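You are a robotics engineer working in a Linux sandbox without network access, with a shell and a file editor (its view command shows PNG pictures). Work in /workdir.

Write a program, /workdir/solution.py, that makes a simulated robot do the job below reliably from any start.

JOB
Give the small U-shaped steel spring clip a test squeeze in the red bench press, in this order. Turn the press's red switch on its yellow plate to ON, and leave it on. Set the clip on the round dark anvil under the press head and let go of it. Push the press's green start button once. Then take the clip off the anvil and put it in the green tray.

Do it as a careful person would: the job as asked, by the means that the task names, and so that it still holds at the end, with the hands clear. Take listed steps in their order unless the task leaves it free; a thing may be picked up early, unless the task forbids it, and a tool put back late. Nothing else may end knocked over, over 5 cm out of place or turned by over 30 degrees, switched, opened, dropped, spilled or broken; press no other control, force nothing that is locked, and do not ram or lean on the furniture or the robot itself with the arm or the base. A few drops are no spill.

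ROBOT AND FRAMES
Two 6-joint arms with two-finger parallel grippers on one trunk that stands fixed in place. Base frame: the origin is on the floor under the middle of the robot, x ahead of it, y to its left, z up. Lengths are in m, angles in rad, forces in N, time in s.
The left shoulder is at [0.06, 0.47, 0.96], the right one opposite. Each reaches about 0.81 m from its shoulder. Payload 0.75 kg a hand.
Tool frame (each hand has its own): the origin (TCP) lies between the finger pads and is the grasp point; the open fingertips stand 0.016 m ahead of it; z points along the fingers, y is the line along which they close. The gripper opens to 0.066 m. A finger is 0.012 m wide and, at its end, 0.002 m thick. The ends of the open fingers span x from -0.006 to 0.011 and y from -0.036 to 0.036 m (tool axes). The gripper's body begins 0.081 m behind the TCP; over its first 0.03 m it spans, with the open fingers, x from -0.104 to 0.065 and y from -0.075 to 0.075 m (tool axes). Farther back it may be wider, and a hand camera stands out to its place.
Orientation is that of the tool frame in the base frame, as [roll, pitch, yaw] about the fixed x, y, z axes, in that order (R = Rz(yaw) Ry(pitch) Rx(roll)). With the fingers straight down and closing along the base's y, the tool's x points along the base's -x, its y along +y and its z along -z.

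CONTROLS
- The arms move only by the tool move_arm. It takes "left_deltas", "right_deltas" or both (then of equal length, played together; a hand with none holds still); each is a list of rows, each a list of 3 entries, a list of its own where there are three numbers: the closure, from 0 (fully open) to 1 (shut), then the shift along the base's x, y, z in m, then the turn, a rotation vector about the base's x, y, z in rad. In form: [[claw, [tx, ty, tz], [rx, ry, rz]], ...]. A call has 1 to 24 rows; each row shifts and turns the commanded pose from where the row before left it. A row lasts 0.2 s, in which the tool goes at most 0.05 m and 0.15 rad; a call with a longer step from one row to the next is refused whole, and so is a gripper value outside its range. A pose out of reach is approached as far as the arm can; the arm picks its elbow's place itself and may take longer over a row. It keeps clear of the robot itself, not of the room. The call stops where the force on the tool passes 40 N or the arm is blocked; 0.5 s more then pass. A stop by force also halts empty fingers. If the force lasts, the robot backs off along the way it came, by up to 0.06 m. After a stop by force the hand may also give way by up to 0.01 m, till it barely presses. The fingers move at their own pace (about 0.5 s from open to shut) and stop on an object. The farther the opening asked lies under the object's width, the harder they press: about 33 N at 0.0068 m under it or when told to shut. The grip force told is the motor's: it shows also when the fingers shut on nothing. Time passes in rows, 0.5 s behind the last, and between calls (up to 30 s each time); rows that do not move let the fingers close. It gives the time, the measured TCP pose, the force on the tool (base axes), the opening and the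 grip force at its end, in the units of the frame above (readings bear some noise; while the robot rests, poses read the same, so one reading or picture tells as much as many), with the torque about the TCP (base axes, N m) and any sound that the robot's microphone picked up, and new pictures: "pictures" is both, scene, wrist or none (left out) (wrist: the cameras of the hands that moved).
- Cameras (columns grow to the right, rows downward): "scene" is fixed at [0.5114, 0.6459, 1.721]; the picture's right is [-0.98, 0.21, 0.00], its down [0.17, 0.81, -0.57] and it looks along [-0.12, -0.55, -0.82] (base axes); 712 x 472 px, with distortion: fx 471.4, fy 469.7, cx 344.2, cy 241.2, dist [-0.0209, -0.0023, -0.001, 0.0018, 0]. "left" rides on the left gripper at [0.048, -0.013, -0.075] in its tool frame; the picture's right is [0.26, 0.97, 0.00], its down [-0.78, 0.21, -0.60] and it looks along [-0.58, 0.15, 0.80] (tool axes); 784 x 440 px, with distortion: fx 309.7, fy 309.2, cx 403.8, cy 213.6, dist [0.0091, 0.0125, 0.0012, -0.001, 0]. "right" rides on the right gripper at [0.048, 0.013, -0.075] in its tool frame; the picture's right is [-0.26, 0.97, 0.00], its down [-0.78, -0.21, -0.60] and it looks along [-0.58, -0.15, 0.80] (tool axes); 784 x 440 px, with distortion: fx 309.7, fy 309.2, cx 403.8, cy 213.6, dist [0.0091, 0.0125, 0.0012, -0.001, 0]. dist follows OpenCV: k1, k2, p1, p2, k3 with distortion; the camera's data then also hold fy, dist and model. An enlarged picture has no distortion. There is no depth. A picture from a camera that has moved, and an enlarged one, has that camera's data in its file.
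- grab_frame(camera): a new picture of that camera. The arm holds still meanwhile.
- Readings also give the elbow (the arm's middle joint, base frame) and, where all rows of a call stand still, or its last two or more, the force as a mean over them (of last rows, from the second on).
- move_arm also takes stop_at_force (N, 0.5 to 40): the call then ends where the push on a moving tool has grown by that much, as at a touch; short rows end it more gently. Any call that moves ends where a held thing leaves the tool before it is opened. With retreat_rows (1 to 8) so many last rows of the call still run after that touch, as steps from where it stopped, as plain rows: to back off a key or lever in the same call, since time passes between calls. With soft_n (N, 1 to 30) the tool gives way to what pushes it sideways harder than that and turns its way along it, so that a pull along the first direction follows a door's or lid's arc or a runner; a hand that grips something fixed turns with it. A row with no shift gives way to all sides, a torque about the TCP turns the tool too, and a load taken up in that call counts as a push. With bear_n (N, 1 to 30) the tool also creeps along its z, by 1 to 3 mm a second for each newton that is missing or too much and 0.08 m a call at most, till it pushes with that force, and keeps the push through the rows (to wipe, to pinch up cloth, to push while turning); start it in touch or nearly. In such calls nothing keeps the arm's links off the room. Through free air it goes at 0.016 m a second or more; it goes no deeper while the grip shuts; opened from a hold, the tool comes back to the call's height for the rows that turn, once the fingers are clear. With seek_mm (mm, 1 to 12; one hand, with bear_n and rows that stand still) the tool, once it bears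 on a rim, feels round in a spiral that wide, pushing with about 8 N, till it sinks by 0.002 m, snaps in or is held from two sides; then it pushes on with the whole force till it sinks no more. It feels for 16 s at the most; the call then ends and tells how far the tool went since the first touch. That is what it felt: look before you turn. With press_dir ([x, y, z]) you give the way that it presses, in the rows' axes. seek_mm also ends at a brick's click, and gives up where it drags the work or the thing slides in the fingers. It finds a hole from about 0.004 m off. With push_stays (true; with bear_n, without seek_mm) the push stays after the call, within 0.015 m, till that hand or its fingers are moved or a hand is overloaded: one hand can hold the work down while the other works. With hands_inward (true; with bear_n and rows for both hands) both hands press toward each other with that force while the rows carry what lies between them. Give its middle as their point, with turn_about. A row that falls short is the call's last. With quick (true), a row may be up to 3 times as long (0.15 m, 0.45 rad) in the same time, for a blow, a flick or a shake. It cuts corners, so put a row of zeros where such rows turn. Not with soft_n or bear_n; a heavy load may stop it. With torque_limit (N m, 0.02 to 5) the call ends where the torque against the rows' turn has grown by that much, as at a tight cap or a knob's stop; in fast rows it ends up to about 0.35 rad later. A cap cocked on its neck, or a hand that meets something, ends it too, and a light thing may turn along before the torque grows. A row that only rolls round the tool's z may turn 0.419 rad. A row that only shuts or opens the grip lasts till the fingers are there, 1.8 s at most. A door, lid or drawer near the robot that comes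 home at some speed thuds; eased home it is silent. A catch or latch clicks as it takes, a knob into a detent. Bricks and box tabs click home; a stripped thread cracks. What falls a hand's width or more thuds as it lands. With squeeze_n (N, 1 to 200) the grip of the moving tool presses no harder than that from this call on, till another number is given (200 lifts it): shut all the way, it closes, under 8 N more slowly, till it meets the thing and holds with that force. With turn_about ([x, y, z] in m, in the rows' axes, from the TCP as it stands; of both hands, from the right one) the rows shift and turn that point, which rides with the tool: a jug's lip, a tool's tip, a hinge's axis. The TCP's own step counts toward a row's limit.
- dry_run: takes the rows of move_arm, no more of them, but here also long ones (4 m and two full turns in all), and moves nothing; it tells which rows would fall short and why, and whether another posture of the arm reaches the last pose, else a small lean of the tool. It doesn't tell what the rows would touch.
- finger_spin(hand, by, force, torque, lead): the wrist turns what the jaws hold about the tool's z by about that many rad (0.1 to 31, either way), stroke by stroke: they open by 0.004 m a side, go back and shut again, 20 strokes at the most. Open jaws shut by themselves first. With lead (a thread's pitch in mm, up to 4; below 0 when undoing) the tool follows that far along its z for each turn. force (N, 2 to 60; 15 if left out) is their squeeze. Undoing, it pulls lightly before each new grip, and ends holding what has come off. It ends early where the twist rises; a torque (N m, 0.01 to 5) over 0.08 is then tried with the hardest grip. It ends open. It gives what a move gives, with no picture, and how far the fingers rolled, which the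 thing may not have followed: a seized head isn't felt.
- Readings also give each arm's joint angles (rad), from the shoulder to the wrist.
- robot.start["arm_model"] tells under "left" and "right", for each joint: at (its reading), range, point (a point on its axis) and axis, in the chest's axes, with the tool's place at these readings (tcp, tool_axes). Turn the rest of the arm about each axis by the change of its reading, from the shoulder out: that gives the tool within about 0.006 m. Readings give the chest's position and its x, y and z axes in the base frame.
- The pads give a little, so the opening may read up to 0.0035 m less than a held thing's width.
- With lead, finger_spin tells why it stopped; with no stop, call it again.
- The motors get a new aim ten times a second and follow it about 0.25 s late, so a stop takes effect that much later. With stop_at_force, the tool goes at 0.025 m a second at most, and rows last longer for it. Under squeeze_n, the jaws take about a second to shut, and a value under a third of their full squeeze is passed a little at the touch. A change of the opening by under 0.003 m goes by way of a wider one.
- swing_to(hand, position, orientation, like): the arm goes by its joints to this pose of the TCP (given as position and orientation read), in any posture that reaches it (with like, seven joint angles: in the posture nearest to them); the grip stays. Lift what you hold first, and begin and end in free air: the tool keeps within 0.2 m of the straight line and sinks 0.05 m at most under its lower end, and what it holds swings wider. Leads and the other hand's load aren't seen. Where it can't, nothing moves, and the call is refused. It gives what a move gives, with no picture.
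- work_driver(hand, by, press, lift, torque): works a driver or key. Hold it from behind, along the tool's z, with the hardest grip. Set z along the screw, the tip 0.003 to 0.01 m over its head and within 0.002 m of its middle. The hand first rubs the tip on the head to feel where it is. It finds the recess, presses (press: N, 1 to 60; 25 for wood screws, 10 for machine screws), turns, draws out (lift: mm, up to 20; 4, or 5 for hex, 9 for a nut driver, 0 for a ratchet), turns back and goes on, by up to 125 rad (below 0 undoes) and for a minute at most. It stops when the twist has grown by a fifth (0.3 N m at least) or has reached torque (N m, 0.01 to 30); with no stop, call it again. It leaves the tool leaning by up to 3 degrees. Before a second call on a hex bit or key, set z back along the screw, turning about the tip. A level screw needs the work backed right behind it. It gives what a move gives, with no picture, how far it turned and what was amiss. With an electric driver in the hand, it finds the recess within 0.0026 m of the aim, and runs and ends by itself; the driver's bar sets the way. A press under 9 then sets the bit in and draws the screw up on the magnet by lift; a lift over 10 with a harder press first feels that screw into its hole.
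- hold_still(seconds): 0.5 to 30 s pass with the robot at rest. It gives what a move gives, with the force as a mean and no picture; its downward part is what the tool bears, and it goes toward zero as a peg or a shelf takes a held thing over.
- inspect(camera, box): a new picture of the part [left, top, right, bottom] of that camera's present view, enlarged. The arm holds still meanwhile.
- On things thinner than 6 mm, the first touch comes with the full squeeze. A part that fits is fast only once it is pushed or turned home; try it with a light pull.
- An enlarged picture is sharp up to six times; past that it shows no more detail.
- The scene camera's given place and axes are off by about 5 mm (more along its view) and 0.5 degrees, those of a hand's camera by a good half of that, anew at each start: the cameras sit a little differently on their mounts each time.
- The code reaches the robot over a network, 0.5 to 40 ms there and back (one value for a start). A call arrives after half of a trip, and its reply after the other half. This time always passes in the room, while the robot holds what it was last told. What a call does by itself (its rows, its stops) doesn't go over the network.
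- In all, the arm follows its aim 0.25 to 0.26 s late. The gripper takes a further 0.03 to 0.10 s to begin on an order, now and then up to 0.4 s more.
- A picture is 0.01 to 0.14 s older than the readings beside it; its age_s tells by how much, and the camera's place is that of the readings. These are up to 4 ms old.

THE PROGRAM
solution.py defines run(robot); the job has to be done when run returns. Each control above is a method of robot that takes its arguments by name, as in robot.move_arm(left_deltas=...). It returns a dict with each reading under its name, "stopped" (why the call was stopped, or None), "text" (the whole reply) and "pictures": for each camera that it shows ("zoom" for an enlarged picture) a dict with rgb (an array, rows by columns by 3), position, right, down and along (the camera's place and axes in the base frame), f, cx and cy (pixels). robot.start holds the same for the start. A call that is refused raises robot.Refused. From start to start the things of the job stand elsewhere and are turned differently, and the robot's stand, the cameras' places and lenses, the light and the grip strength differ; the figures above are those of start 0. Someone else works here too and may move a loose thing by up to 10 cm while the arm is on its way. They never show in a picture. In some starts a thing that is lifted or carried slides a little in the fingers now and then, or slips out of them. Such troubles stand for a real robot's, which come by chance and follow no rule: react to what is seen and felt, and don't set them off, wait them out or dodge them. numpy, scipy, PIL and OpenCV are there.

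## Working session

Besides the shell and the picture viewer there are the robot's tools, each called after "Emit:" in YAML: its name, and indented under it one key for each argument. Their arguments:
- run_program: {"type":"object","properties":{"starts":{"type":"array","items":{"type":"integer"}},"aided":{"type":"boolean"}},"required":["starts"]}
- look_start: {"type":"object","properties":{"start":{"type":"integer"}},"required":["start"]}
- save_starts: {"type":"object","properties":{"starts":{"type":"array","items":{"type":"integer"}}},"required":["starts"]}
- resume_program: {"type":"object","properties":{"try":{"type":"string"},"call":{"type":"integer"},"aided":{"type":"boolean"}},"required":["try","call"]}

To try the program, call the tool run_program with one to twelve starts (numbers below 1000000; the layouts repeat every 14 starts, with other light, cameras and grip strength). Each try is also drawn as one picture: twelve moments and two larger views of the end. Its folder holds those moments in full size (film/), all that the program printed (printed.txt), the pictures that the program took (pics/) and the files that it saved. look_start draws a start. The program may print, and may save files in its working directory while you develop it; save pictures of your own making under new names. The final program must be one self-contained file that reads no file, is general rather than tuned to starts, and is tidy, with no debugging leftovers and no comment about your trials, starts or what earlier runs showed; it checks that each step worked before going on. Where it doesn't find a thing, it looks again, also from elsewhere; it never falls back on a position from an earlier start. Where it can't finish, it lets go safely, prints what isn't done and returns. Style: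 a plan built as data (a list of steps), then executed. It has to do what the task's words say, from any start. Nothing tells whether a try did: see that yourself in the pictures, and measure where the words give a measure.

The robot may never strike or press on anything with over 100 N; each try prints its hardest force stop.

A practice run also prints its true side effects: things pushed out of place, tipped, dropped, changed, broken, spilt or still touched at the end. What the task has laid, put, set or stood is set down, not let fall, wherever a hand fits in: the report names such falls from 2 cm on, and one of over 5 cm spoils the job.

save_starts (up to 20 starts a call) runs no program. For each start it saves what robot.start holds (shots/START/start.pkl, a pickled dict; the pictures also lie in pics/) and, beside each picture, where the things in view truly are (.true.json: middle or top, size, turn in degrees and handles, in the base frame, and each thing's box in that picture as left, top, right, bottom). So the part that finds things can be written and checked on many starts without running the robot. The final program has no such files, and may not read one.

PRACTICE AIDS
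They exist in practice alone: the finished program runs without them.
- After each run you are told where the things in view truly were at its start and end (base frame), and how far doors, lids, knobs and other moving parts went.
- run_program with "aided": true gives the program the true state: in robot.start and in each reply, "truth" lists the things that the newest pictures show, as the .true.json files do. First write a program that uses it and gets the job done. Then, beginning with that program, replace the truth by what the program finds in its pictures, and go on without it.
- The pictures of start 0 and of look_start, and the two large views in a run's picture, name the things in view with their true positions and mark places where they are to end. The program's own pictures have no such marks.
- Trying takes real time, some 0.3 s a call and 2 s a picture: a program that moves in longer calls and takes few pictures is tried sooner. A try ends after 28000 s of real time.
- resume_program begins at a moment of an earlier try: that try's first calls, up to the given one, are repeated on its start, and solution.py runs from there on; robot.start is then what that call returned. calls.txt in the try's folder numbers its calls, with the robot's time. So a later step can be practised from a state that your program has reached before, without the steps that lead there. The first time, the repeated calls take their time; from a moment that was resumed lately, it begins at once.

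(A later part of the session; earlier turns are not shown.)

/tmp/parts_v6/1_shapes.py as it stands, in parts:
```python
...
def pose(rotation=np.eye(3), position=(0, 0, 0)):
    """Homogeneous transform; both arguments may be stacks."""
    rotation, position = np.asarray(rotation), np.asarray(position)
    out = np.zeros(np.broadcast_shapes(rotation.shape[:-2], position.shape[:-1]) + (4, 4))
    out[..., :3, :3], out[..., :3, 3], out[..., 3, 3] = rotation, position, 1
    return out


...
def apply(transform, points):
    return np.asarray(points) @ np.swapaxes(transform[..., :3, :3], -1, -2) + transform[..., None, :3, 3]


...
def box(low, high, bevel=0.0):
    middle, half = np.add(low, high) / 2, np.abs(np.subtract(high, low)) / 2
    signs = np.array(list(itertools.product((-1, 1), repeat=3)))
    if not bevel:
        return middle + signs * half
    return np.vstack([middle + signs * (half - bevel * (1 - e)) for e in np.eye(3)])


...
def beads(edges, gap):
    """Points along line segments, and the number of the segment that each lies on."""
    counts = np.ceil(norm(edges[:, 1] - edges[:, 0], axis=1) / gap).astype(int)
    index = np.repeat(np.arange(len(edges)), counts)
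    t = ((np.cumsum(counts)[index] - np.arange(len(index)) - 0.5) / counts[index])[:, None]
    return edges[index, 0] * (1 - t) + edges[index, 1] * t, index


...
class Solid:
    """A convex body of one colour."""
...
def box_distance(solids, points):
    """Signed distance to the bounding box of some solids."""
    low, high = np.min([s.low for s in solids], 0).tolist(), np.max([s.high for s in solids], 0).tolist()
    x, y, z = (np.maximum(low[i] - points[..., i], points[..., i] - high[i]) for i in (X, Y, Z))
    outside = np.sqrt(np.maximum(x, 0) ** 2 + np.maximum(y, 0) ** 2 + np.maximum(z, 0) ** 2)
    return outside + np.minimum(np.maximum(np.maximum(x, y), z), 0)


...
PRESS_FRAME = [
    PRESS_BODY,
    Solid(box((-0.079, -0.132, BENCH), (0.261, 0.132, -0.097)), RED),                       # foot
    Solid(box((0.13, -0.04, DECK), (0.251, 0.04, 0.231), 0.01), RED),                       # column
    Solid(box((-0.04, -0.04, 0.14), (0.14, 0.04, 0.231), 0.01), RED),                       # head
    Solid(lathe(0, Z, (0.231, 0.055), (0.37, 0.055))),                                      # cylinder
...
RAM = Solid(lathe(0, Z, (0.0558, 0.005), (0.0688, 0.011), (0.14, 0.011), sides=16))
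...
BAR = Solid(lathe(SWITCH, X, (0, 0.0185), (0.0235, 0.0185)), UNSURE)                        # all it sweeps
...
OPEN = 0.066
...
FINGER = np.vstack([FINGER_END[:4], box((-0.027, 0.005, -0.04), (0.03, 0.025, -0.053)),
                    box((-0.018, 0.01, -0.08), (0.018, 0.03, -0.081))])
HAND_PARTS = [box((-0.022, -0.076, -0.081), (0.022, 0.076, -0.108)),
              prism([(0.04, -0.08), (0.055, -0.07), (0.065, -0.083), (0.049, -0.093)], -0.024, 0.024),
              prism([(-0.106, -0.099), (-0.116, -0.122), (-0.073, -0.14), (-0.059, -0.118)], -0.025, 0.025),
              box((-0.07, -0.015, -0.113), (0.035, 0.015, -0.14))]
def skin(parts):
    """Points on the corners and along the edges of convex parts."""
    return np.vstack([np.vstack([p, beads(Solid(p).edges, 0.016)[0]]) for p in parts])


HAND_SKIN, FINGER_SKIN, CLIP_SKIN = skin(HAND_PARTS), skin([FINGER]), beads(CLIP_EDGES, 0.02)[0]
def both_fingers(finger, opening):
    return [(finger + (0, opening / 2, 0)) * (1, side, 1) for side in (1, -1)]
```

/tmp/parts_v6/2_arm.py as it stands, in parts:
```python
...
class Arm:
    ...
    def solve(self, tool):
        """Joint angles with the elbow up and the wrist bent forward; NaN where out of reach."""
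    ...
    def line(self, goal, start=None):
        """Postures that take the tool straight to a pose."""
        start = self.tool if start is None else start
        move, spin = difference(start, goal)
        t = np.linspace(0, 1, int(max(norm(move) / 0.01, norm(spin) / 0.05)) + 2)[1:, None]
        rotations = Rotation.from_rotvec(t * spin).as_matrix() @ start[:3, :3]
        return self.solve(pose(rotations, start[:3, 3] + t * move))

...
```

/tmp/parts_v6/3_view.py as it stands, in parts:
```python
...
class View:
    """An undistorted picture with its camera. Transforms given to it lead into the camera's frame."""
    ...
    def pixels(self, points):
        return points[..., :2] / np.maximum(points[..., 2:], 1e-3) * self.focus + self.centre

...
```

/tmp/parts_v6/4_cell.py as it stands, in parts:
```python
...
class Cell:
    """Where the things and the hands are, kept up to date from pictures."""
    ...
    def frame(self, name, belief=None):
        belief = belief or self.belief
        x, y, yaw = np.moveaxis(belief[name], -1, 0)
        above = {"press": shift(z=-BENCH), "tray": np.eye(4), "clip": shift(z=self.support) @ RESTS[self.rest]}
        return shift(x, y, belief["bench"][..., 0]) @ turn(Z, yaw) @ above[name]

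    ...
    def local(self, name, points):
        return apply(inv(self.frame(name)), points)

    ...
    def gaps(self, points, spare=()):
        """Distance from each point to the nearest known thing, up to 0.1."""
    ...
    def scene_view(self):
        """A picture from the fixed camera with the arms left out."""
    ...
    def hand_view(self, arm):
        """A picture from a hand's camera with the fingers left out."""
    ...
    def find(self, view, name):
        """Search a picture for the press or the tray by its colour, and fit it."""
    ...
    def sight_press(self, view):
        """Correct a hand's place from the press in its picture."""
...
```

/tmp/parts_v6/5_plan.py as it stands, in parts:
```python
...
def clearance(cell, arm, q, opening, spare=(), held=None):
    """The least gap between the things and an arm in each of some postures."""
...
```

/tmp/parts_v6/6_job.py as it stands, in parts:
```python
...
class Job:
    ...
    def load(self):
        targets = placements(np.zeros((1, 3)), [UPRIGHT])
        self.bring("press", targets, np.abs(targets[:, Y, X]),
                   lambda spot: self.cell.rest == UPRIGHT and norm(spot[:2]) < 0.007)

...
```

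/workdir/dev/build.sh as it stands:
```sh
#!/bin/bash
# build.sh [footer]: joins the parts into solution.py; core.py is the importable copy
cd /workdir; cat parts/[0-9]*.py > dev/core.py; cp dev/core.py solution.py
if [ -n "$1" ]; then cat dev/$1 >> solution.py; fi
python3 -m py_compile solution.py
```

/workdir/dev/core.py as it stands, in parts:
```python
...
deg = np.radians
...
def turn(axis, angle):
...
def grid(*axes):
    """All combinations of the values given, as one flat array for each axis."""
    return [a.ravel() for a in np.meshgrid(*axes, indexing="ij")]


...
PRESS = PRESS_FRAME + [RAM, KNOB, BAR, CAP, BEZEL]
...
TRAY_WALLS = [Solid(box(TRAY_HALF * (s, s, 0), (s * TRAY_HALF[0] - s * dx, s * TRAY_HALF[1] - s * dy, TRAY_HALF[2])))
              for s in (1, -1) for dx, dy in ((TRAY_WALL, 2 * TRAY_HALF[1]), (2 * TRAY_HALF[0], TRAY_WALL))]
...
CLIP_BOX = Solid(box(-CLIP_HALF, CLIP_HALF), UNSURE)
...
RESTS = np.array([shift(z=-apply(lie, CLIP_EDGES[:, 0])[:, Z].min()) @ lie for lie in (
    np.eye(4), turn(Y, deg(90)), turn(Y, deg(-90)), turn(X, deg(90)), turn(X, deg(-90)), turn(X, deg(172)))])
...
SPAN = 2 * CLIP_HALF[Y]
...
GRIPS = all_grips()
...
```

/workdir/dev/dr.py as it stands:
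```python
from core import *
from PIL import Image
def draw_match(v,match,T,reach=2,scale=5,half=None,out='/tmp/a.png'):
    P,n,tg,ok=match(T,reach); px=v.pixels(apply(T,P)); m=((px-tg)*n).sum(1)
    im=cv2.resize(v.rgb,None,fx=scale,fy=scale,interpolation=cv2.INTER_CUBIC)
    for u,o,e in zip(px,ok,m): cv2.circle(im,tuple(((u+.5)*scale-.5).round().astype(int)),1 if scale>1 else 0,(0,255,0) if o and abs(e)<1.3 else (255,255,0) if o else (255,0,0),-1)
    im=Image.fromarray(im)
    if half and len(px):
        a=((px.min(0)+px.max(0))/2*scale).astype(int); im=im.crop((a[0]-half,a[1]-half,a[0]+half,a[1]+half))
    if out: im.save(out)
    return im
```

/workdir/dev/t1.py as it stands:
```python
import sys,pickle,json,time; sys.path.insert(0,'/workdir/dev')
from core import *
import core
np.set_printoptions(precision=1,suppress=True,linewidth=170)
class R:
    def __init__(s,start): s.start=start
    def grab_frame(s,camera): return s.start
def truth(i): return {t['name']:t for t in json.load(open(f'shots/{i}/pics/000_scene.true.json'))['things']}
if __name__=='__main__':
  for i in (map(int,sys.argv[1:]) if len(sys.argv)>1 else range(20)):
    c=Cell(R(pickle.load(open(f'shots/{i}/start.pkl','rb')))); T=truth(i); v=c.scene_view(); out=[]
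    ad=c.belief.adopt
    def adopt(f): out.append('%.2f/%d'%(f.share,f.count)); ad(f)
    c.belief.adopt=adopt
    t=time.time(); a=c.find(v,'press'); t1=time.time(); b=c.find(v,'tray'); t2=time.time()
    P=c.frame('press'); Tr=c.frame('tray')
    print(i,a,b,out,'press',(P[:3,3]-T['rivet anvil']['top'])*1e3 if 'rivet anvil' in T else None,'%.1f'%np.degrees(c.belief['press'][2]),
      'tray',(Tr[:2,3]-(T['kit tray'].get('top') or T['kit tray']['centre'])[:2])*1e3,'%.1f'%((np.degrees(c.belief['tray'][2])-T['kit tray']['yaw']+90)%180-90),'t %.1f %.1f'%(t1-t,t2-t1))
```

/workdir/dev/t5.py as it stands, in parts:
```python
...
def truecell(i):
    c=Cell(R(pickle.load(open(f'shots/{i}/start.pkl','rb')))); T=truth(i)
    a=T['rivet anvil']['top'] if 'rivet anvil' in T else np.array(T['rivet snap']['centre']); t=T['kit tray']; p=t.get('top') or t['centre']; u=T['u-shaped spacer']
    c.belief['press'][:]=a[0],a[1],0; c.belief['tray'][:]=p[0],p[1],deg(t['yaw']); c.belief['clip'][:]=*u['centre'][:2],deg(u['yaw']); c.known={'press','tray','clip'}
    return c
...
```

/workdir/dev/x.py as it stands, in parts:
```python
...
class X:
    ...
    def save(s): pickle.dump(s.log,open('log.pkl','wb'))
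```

View /tmp/v.png

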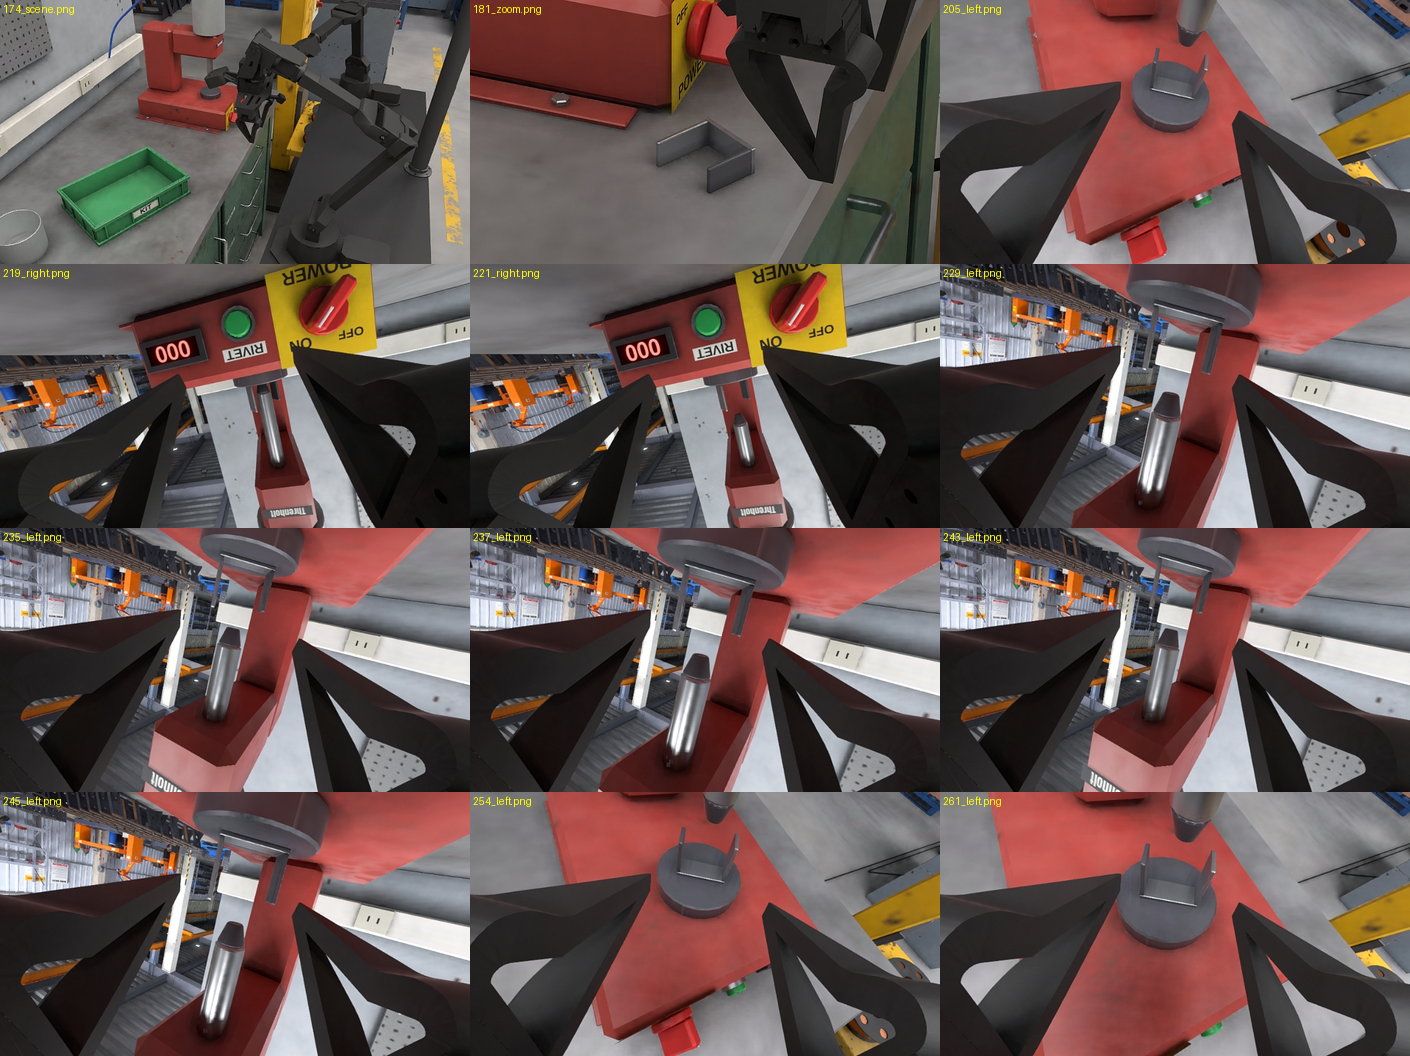

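```bash
cd /workdir; cat > dev/t32.py <<'E'
from t5 import *
import json,glob
run=sys.argv[1]; c=truecell(int(run.split('start')[1])%14)
for n in sys.argv[2].split(','):
    f=glob.glob(f'runs/{run}/pics/{int(n):03d}_*.json')[0]; j=json.load(open(f)); side='left' if 'left' in f else 'right'; arm=c.arms[side=='right']
    E=pose(np.array([j['right'],j['down'],j['along']]).T,j['position']); T=E@arm.lens; q=arm.solve(T)
    c.known={'press','tray'}
    print(n,side,T[:3,3].round(3),'h%4.0f d%3.0f %s'%(np.degrees(np.arctan2(T[1,2],T[0,2])),np.degrees(np.arcsin(-T[2,2])),'F' if T[2,0]>0 else 'U'),'q',q.round(2),'bend %.2f'%(q[2]-arm.lean),'gap %.0f'%(1e3*clearance(c,arm,q[None],OPEN)[0]), 'bar %.0f'%(1e3*box_distance([BAR],c.local('press',apply(T,np.vstack([HAND_SKIN]+both_fingers(FINGER_SKIN,OPEN))))).min()))
E
python3 dev/t32.py 027_start106 75,78,95,97,113,116,133,135,161,164,170,187,189,197,199,205,227,229,235,237,243,245,254,261; grep -l "left the tool" runs/0*/log.txt | wc -l; grep -h -B3 -A12 "left the tool" runs/021*/log.txt | cut -c1-190 | head -60
```

```text
75 right [0.4 0.1 0.9] h  33 d 25 U q [ 1.2  0.7  1.4 -1.5  0.6  1.8] bend 1.19 gap 45 bar 60
78 right [0.4 0.1 0.9] h  32 d 25 U q [ 1.2  0.8  1.2 -1.4  0.6  1.7] bend 0.99 gap 31 bar 47
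95 left [0.4 0.2 0.9] h -81 d 23 U q [ 0.3  0.2  2.1  1.6  0.9 -2.3] bend 1.93 gap 60 bar 150
97 left [0.4 0.1 0.9] h -82 d 23 U q [ 0.4  0.3  2.1  1.7  0.9 -2.3] bend 1.86 gap 45 bar 112
113 left [0.4 0.2 1. ] h -80 d 34 F q [0.2 0.1 2.1 1.3 0.9 1.2] bend 1.94 gap 44 bar 200
116 left [0.4 0.2 0.9] h -80 d 34 F q [0.3 0.2 2.1 1.4 0.8 1.1] bend 1.92 gap 34 bar 161
133 left [0.4 0.3 0.9] h -76 d 23 U q [ 0.   0.1  2.4  1.5  1.1 -2.4] bend 2.16 gap 31 bar 265
135 left [0.4 0.3 0.9] h -77 d 23 U q [ 0.1  0.2  2.3  1.6  1.  -2.4] bend 2.13 gap 30 bar 227
161 right [0.4 0.1 0.9] h  33 d 24 U q [ 1.2  0.7  1.4 -1.5  0.6  1.8] bend 1.17 gap 46 bar 61
164 right [0.4 0.1 0.9] h  32 d 25 U q [ 1.2  0.8  1.2 -1.4  0.6  1.8] bend 1.02 gap 28 bar 44
170 right [ 0.5 -0.1  1. ] h   1 d 25 U q [ 1.   0.5  1.4 -1.2  0.9  1.7] bend 1.21 gap 50 bar 99
187 left [0.4 0.1 1. ] h-121 d 63 U q [ 0.6  0.6  1.2  0.5  1.4 -1.6] bend 0.99 gap 52 bar 79
189 left [0.4 0.1 0.9] h-124 d 62 U q [ 0.6  0.6  1.2  0.5  1.3 -1.6] bend 1.03 gap 32 bar 58
197 left [ 0.5 -0.   1. ] h -28 d 26 F q [ 0.9  0.6  1.3 -1.1  0.5 -1.9] bend 1.09 gap 47 bar 69
199 left [ 0.5 -0.   1. ] h -29 d 27 F q [ 0.9  0.7  1.  -0.9  0.5 -2.1] bend 0.84 gap 20 bar 36
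205 left [ 0.5 -0.   1. ] h -29 d 26 F q [ 1.   0.5  1.3 -1.1  0.5 -1.9] bend 1.11 gap 53 bar 77
227 left [ 0.5 -0.   1. ] h -29 d 26 U q [ 0.9  0.6  1.3 -1.1  0.5  1.2] bend 1.07 gap 47 bar 85
229 left [ 0.5 -0.   1. ] h -29 d 27 U q [ 0.9  0.7  1.1 -0.9  0.5  1.1] bend 0.87 gap 21 bar 65
235 left [ 0.5 -0.   1. ] h -29 d 26 U q [ 1.   0.6  1.3 -1.1  0.5  1.2] bend 1.07 gap 48 bar 84
237 left [ 0.5 -0.   1. ] h -30 d 26 U q [ 0.9  0.7  1.1 -0.9  0.5  1.1] bend 0.88 gap 22 bar 66
243 left [ 0.5 -0.   1. ] h -29 d 26 U q [ 0.9  0.5  1.3 -1.1  0.5  1.2] bend 1.09 gap 50 bar 83
245 left [ 0.5 -0.   1. ] h -30 d 26 U q [ 0.9  0.7  1.1 -0.9  0.5  1.1] bend 0.87 gap 21 bar 63
254 left [ 0.5 -0.   1. ] h -31 d 28 F q [ 0.9  0.6  1.3 -1.   0.4 -2. ] bend 1.09 gap 53 bar 72
261 left [ 0.5 -0.   1. ] h -31 d 28 F q [ 0.9  0.7  1.1 -0.9  0.4 -2.1] bend 0.91 gap 29 bar 38
7
```

```bash
cd /workdir; cp solution.py /tmp/solution_v6.py; cat > solution.py <<'E'
import numpy as np
def run(robot):
    s=robot.start
    print(s["text"])
    r=robot.inspect(camera="scene",box=[230,60,450,230])
    robot.grab_frame(camera="left")
    r=robot.hold_still(seconds=0.5); print(r["text"][:700])
E
```

```text
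(no output)
```

Emit:
resume_program:
  try: "027_start106"
  call: 199
  aided: true

```text
start 106: the program ran to its end; ended at 357 s after 3 calls; force stops 2, the hardest at 40 N; side effects: none; picture: runs/028_start106/film.png
truly, at the start (base frame, m): rivet press power switch middle [0.447, -0.005, 0.9], turned to 0.0 degrees (shut 0.0, open 90.0); u-shaped spacer middle [0.46, 0.218, 0.881], turned -1.0 degrees; rivet anvil top [0.56, -0.07, 0.96], turned -90.0 degrees; rivet press start button middle [0.453, -0.075, 0.893], slid to -0.0 (shut 0.0, open 0.004); kit tray top [0.604, 0.487, 0.864], turned -116.0 degrees; rivet snap middle [0.56, -0.07, 1.101], slid to 0.0 (shut 0.0, open 0.054)
truly, at the end (base frame, m): rivet press power switch middle [0.447, -0.005, 0.9], turned to 88.1 degrees (shut 0.0, open 90.0); u-shaped spacer middle [0.422, 0.219, 0.869], turned 53.0 degrees; rivet anvil top [0.56, -0.07, 0.96], turned -90.0 degrees; rivet press start button middle [0.453, -0.075, 0.893], slid to -0.0 (shut 0.0, open 0.004); kit tray top [0.604, 0.487, 0.864], turned -116.0 degrees; rivet snap middle [0.56, -0.07, 1.101], slid to 0.0 (shut 0.0, open 0.054); hinge leaves drawer middle [0.538, 0.0, 0.701], slid to 0.0 (shut 0.0, open 0.368)
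truly, parts that move: rivet press power switch turns from 0 (shut) to 90 (open) degrees: 0 at the start, 0 to 90 on the way, 88.1 at the end; rivet press start button slides from 0 (shut) to 4 (open) mm: -0 at the start, -0 to -0 on the way, -0 at the end; rivet snap slides from 0 (shut) to 54 (open) mm: 0 at the start, 0 to 0 on the way, 0 at the end; hinge leaves drawer slides from 0 (shut) to 368 (open) mm: 0 at the start, 0 to 0 on the way, 0 at the end; u bolts drawer slides from 0 (shut) to 368 (open) mm: 0 at the start, 0 to 0 on the way, 0 at the end
clock: 355.8
left_position: [0.5557, -0.0562, 0.996]
left_orientation: [-3.073, 1.092, 2.7]
left_ft_force: [-5.7, 5.5, -1.2]
left_ft_torque: [-1.57, -1.93, -0.12]
left_gripper_width: 0.0655
left_grasp_force: 0.2
left_joint angles: [0.909, 0.806, 0.0, 0.887, -0.759, 0.511, 0.911]
left_elbow: [0.2143, 0.2681, 1.1246]
right_position: [0.2113, -0.3937, 1.1839]
right_orientation: [2.927, 0.037, -3.068]
right_ft_force: [-1.3, 1.8, -1.3]
right_ft_torque: [0.01, -0.01, 0.02]
right_gripper_width: 0.066
right_grasp_force: 0.1
right_joint angles: [0.222, -0.586, 0.0, 1.686, 0.225, 1.965, 0.239]
right_elbow: [-0.052, -0.4961, 1.2399]
left joints allow a turn about the tool's z of: [3.84, -2.094]
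chest position: [-0.0004, 0.0006, 0.96]
chest axes: [[1.0, 0.0, 0.0005], [0.0, 1.0, -0.0004], [-0.0005, 0.0004, 1.0]]
stops so far: 2, the hardest at 40 N
stopped in row 7 (left hand): the force on the tool passed its limit at 40 N (the readings are from after the stop); the commanded pose is now the measured one
clock: 356.9
left_position: [0.5555, -0.0563, 0.9961]
left_orientation: [-3.07, 1.092, 2.702]
left_ft_force: [-2.4, -0.9, 0.8]
left_mean force: [-2.16, -1.61, 0.1]
left_ft_torque: [-1.31, -1.49, 0.23]
left_gripper_width: 0.0655
left_grasp_force: 0.1
left_joint angles: [0.909, 0.806, 0.0, 0.888, -0.759, 0.511, 0.913]
left_elbow: [0.2143, 0.2681, 1.1246]
right_position: [0.2113, -0.3937, 1.184]
right_orientation: [2.927, 0.037, -3.068]
right_ft_force: [-0.2, -0.6, -2.0]
right_mean force: [-0.94, 0.33, -1.09]
right_ft_torque: [0.03, -0.03, -0.01]
right_gripper_width: 0.066
right_grasp_force: 0.0
right_joint angles: [0.222, -0.586, 0.0, 1.686, 0.225, 1.965, 0.239]
right_elbow: [-0.052, -0.4961,
```

```bash
cd /workdir; bash dev/build.sh; cmp solution.py /tmp/solution_v6.py && cmp solution.py runs/027_start106/solution.py && echo "restored: same as the version that ran"; ls runs/028_start106/pics runs/028_start106/film; python3 - <<'E'
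from PIL import Image
import glob
fs=sorted(f for f in glob.glob('/workdir/runs/028_start106/pics/*.png') if '/000_' not in f); print(fs)
ims=[Image.open(f).convert('RGB') for f in fs[-2:]]
M=Image.new('RGB',(sum(i.size[0] for i in ims),max(i.size[1] for i in ims))); x=0
for i in ims: M.paste(i,(x,0)); x+=i.size[0]
M.save('/tmp/v.png'); print(M.size)
E
```

```text
restored: same as the version that ran
runs/028_start106/film:
00_0s.png
01_22s.png
02_49s.png
03_65s.png
04_83s.png
05_114s.png
06_140s.png
07_178s.png
08_210s.png
09_251s.png
10_313s.png
11_357s.png

runs/028_start106/pics:
237_zoom.json
237_zoom.png
238_left.json
238_left.png
['/workdir/runs/028_start106/pics/237_zoom.png', '/workdir/runs/028_start106/pics/238_left.png']
(1496, 475)
```

View /tmp/v.png

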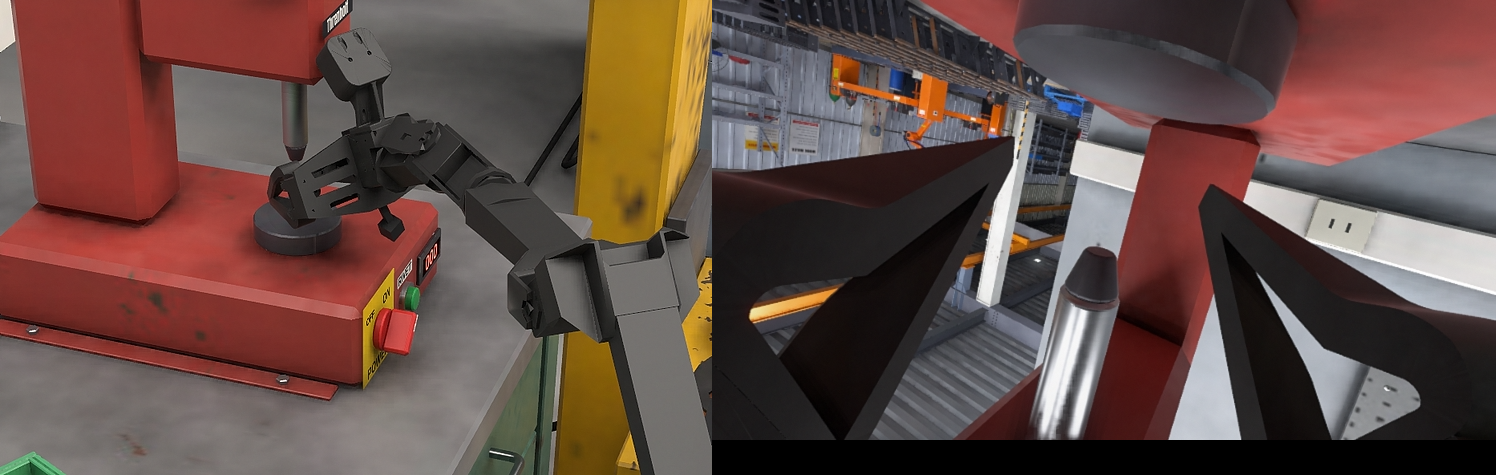

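Emit:
save_starts:
  starts: [106]

```text
shots/106: start.pkl, pics/000_scene.true.json, pics/000_right.true.json, pics/000_left.true.json
```

```bash
cd /workdir; cat dev/replay.py; cat dev/t1.py | head -40; cat runs/028_start106/pics/237_zoom.json | head -c 600; echo; cat runs/028_start106/pics/238_left.json | head -c 600
```

```text
import sys,pickle,time,os; sys.path.insert(0,'/workdir/dev')
from dr import *
import core
np.set_printoptions(precision=1,suppress=True,linewidth=190)
class R:
    def __init__(s,start): s.start=start
def load(run):
    log=pickle.load(open(f'/workdir/runs/{run}/log.pkl','rb')); log['cell']=Cell(R(log['start'])); return log
def restore(log,rec):
    c=log['cell']; st=rec['state']; c.belief.mean,c.belief.cov=st['mean'].copy(),st['cov'].copy(); c.known=set(st['known']); c.rest,c.support=st['rest'],st['support']
    for a,v in zip(c.arms,st['arms']): vars(a).update(v)
    v=View(rec['pic']); v.hidden=np.unpackbits(rec['hidden'])[:v.hidden.size].reshape(v.hidden.shape).copy(); arm=None
    if rec['side']:
        arm=[a for a in c.arms if a.side==rec['side']][0]; reading=arm.reading; v.tool=arm.lens_error@arm.lens
        v.eye=lambda b: arm.forward(reading+b[arm.side])@inv(v.tool)
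    else: v.eye=lambda b: v.told@twist(b['scene'])
    return c,v,arm
def mont(ims,cols,scale=1):
    w=int(max(i.size[0] for i in ims)*scale);h=int(max(i.size[1] for i in ims)*scale)
    M=Image.new('RGB',(w*cols,h*((len(ims)+cols-1)//cols)))
    for k,i in enumerate(ims): M.paste(i.resize((int(i.size[0]*scale),int(i.size[1]*scale)),Image.LANCZOS),((k%cols)*w,(k//cols)*h))
    M.save('/tmp/v.png')
if __name__=='__main__':
    ims=[]
    for spec in sys.argv[1:]:
        run,nos=spec.split(':'); log=load(run)
        for no in nos.split(','):
            for rec in [r for r in log['recs'] if r['no']==int(no) and r['kind'] in('clip','held')]:
                c,v,arm=restore(log,rec)
                if rec['kind']=='clip': ok=c.spot_clip(v,*rec["args"][:2],.2); T=c.placer(v,'clip')(c.belief)
                else: ok=c.sight_held(arm,v); T=v.tool@arm.held
                print(no,rec['kind'],ok,'grain %.1f'%v.grain,c.belief['clip']*[1e3,1e3,57.3])
                v.rgb=np.where(v.hidden[...,None]>0,v.rgb*.6+(0,0,60),v.rgb).astype(np.uint8)
                ims.append(Image.fromarray(v.rgb)); ims.append(draw_match(v,clip_borders(v),T,2,3,280,None))
    mont(ims,2 if len(ims)<6 else 4,1 if len(ims)<6 else .62)
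import sys,pickle,json,time; sys.path.insert(0,'/workdir/dev')
from core import *
import core
np.set_printoptions(precision=1,suppress=True,linewidth=170)
class R:
    def __init__(s,start): s.start=start
    def grab_frame(s,camera): return s.start
def truth(i): return {t['name']:t for t in json.load(open(f'shots/{i}/pics/000_scene.true.json'))['things']}
if __name__=='__main__':
  for i in (map(int,sys.argv[1:]) if len(sys.argv)>1 else range(20)):
    c=Cell(R(pickle.load(open(f'shots/{i}/start.pkl','rb')))); T=truth(i); v=c.scene_view(); out=[]
    ad=c.belief.adopt
    def adopt(f): out.append('%.2f/%d'%(f.share,f.count)); ad(f)
    c.belief.adopt=adopt
    t=time.time(); a=c.find(v,'press'); t1=time.time(); b=c.find(v,'tray'); t2=time.time()
    P=c.frame('press'); Tr=c.frame('tray')
    print(i,a,b,out,'press',(P[:3,3]-T['rivet anvil']['top'])*1e3 if 'rivet anvil' in T else None,'%.1f'%np.degrees(c.belief['press'][2]),
      'tray',(Tr[:2,3]-(T['kit tray'].get('top') or T['kit tray']['centre'])[:2])*1e3,'%.1f'%((np.degrees(c.belief['tray'][2])-T['kit tray']['yaw']+90)%180-90),'t %.1f %.1f'%(t1-t,t2-t1))
{"position": [0.0145, 1.2613, 1.6988], "right": [-0.9413, -0.3377, 0.0], "down": [-0.2004, 0.5586, -0.8049], "along": [0.2718, -0.7576, -0.5934], "f": 1780.7, "cx": 368.1, "cy": 505.8, "age_s": 0.078}
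{"position": [0.4718, -0.025, 0.9876], "right": [0.3609, 0.8963, -0.2577], "down": [-0.0378, 0.2903, 0.9562], "along": [0.9319, -0.3354, 0.1387], "f": 309.7, "cx": 403.8, "cy": 213.6, "fy": 309.2, "dist": [0.0091, 0.0125, 0.0012, -0.001, 0], "model": "radial", "age_s": 0.027}
```

```bash
cd /workdir; cat > dev/t33.py <<'E'
from t1 import *
from PIL import Image,ImageDraw
import glob
np.set_printoptions(precision=3)
def pic(f):
    j=json.load(open(f+'.json')); j['rgb']=np.array(Image.open(f+'.png').convert('RGB')); return j
class Rb:
    def __init__(s,start): s.start=start
    def grab_frame(s,camera): return {'pictures':{camera:s.p}}
rb=Rb(pickle.load(open('shots/106/start.pkl','rb'))); c=Cell(rb); rb.p=rb.start['pictures']['scene']; v0=c.scene_view(); c.find(v0,'press'); arm=c.arms[0]
for n in (11,13,25,31,33,67,205,227,229):
    rb.p=pic(f'runs/027_start106/pics/{n:03d}_left'); v=c.hand_view(arm); print(n,c.sight_press(v),np.degrees(c.belief['left']))
rb.p=pic('runs/028_start106/pics/238_left'); v=c.hand_view(arm); print(c.sight_press(v),np.degrees(c.belief['left']))
T=arm.tool; L=inv(c.frame('press'))@T; print(L, c.belief['press'])
for k,p in enumerate(HAND_PARTS):
    s=skin([p]); g=c.gaps(apply(T,s)); i=g.argmin(); print(k,'gap',g.min(),s[i],apply(L,s[i:i+1]))
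    S=Solid(p); e=beads(Solid(box(PRESS_FRAME[3].low,PRESS_FRAME[3].high)).edges,.002)[0]; e=apply(inv(L),e); print('   head edges to part',(np.c_[e,np.ones(len(e))]@S.planes.T).max(1).min())
z=View(pic('runs/028_start106/pics/237_zoom')); into=inv(v0.eye(c.belief)); K=3
im=Image.fromarray(z.rgb).crop((230,0,530,260)).resize((300*K,260*K),Image.LANCZOS); raw=im.copy(); d=ImageDraw.Draw(im)
def draw(S,M,col):
    for e in S.edges: d.line([tuple((q-(230,0)+.5)*K) for q in z.pixels(apply(into@M,e))],fill=col)
for p in HAND_PARTS+both_fingers(FINGER,OPEN): draw(Solid(p),T,(0,255,0))
draw(PRESS_FRAME[3],c.frame('press'),(255,255,0)); draw(RAM,c.frame('press'),(255,255,0))
M=Image.new('RGB',(1800,780)); M.paste(raw,(0,0)); M.paste(im,(900,0)); M.save('/tmp/v.png')
E
python3 dev/t33.py
```

```text
11 True [ 0.735  0.294 -0.185 -2.403 -0.789  0.643]
13 True [ 0.766  0.318 -0.315 -2.513 -0.596  0.816]
25 True [ 0.902  0.408 -0.354 -2.598 -0.517  0.916]
31 False [ 0.902  0.408 -0.354 -2.598 -0.517  0.916]
33 False [ 0.902  0.408 -0.354 -2.598 -0.517  0.916]
67 False [ 0.902  0.408 -0.354 -2.598 -0.517  0.916]
205 True [ 0.852  0.402 -0.39  -2.662 -0.898  0.863]
227 True [ 0.87   0.396 -0.356 -2.488 -0.647  0.946]
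229 True [ 0.856  0.317 -0.313 -2.478 -0.682  0.872]
True [ 0.856  0.397 -0.482 -2.447 -0.657  0.831]
[[-0.384  0.499  0.777 -0.013]
 [ 0.209  0.867 -0.453  0.005]
 [-0.899 -0.012 -0.437  0.038]
 [ 0.     0.     0.     1.   ]] [ 0.563 -0.07  -0.006]
0 gap 0.05245211347937584 [-0.022  0.023 -0.081] [[-0.056  0.057  0.093]]
   head edges to part 0.05214664814214604
1 gap 0.035136155784130096 [ 0.065  0.024 -0.083] [[-0.09   0.077  0.016]]
   head edges to part 0.08974606102874998
2 gap 0.00409887358546257 [-0.106  0.019 -0.099] [[-0.04   0.044  0.176]]
   head edges to part 0.001411330821991387
3 gap 0.030124058946967125 [-0.07   0.015 -0.113] [[-0.066  0.055  0.15 ]]
   head edges to part 0.022618703575523758
```

View /tmp/v.png

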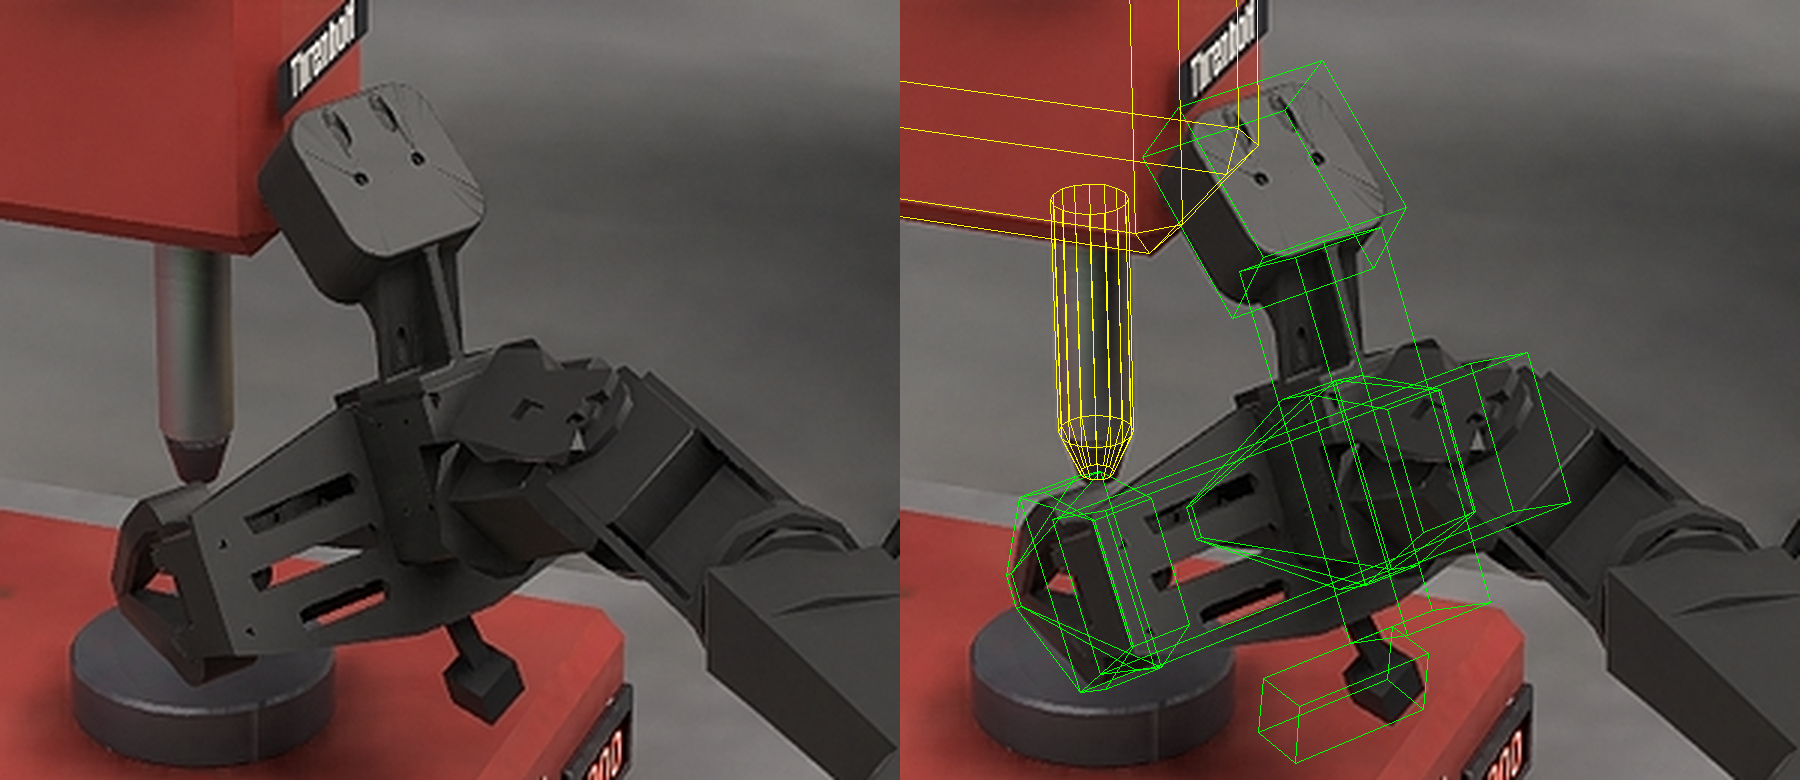

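```bash
cd /workdir; cat > dev/dense.py <<'E'
from core import *
def dskin(part,gap):
    solid = Solid(part)
    lattice = np.stack(grid(*map(np.arange, solid.low+1e-4, solid.high, [gap]*3)), -1)
    depth = lattice @ solid.planes[:, :3].T + solid.planes[:, 3]
    nearest, d = depth.argmax(1), depth.max(1)
    faces = (lattice - d[:, None] * solid.planes[nearest, :3])[(d < 0) & (d > -gap)]
    return np.vstack([part, beads(solid.edges, gap)[0], faces])
DP=[dskin(p,.003) for p in HAND_PARTS]; DF=dskin(FINGER,.003)
NAMES='body foot column head cyl anvil plate counter ram knob bar cap bezel'.split()
def exact(c,T,opening):
    out=[]
    for k,p in zip(['main','cam','housing','neck','finger'],DP+[np.vstack(both_fingers(DF,opening))]):
        P=apply(T,p); L=c.local('press',P)
        out+=[(box_distance([s],L).min(),k,n) for s,n in zip(PRESS,NAMES)]+[((P[:,2]-c.bench).min(),k,'bench')]
        if 'tray' in c.known: L=c.local('tray',P); out+=[(min(box_distance([s],L).min() for s in TRAY_WALLS),k,'tray')]
    return sorted(out)
E
cat > dev/t34.py <<'E'
from t5 import *
from dense import *
c=truecell(8); arm=c.arms[0]; print(len(HAND_SKIN),len(FINGER_SKIN))
for yaw in (0,-15,-22,-26,-30,-34,-45):
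  P=c.frame('press')@turn(Z,deg(yaw))@RESTS[0]
  for g,w,k in zip(*GRIPS):
    T=P@g; dip=np.degrees(np.arcsin(-T[2,2]))
    if w==SPAN and 17<dip<40 and T[0,2]>0:
        q=arm.solve(T)
        if not np.isfinite(q).all(): continue
        e=exact(c,T,OPEN); gap=clearance(c,arm,q[None],OPEN,[CLIP_BOX])[0]
        if gap>0.001: print(yaw,'k',k,'d%.0f'%dip,'F' if T[2,0]>0 else 'U','sampled %.1f'%(gap*1e3),' '.join('%.1f %s/%s'%(a*1e3,b,n) for a,b,n in e[:3]))
E
python3 dev/t34.py; grep -c "force on the tool" runs/0*/log.txt | grep -v ":0"
```

```text
200 101
-15 k 0.0 d25 U sampled 3.3 3.3 housing/head 21.1 finger/anvil 22.3 finger/ram
-15 k 0.0 d25 F sampled 17.2 17.2 housing/bar 18.3 cam/head 21.1 finger/anvil
-15 k 1.0 d25 U sampled 6.8 6.8 housing/head 14.8 finger/anvil 24.6 finger/ram
-15 k 1.0 d25 F sampled 11.6 11.6 housing/bar 14.8 finger/anvil 25.3 finger/ram
-22 k 0.0 d25 F sampled 16.9 16.8 cam/head 17.2 housing/bar 21.1 finger/anvil
-22 k 0.0 d35 F sampled 7.6 7.6 cam/head 20.3 finger/anvil 20.4 cam/ram
-22 k 1.0 d25 U sampled 4.1 3.4 housing/head 14.8 finger/anvil 24.4 finger/ram
-22 k 1.0 d25 F sampled 10.9 10.9 housing/bar 14.8 finger/anvil 21.9 housing/knob
-22 k 1.0 d35 F sampled 13.3 13.3 cam/head 14.6 finger/anvil 23.0 finger/ram
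-26 k 0.0 d25 F sampled 16.6 16.5 cam/head 16.6 housing/plate 17.2 housing/bar
-26 k 0.0 d35 F sampled 7.6 7.6 cam/head 19.9 cam/ram 20.3 finger/anvil
-26 k 1.0 d25 U sampled 1.7 1.9 housing/head 14.8 finger/anvil 24.5 finger/ram
-26 k 1.0 d25 F sampled 10.9 10.9 housing/bar 14.8 finger/anvil 17.7 housing/knob
-26 k 1.0 d35 F sampled 13.3 13.3 cam/head 14.6 finger/anvil 22.9 finger/ram
-30 k 0.0 d25 U sampled 1.5 -1.5 housing/head 21.1 finger/anvil 21.3 finger/ram
-30 k 0.0 d25 F sampled 10.5 10.4 housing/plate 11.2 housing/body 16.3 cam/head
-30 k 0.0 d35 F sampled 7.6 7.6 cam/head 19.6 cam/ram 20.3 finger/anvil
-30 k 1.0 d25 U sampled 3.8 0.5 housing/head 14.8 finger/anvil 24.6 finger/ram
-30 k 1.0 d25 F sampled 10.9 10.9 housing/bar 13.2 housing/plate 14.1 housing/body
-30 k 1.0 d35 F sampled 13.3 13.3 cam/head 14.6 finger/anvil 22.9 cam/ram
-34 k 0.0 d25 F sampled 3.7 3.7 housing/plate 4.4 housing/body 16.1 cam/head
-34 k 0.0 d35 F sampled 7.6 7.6 cam/head 19.4 cam/ram 20.3 finger/anvil
-34 k 1.0 d25 U sampled 2.2 0.6 housing/head 14.8 finger/anvil 24.8 cam/body
-34 k 1.0 d25 F sampled 6.5 6.3 housing/plate 7.2 housing/body 10.9 housing/bar
-34 k 1.0 d35 F sampled 13.3 13.3 cam/head 14.6 finger/anvil 20.2 housing/body
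-45 k 0.0 d35 F sampled 7.6 7.6 cam/head 19.1 cam/ram 20.3 finger/anvil
-45 k 1.0 d25 U sampled 3.4 -1.0 housing/head 14.8 finger/anvil 24.8 cam/body
-45 k 1.0 d35 F sampled 13.3 13.3 cam/head 14.6 finger/anvil 16.2 housing/body
runs/008_start0/log.txt:6
runs/009_start0/log.txt:2
runs/010_start1/log.txt:2
runs/013_start3/log.txt:1
runs/018_start0/log.txt:1
runs/022_start50/log.txt:4
```

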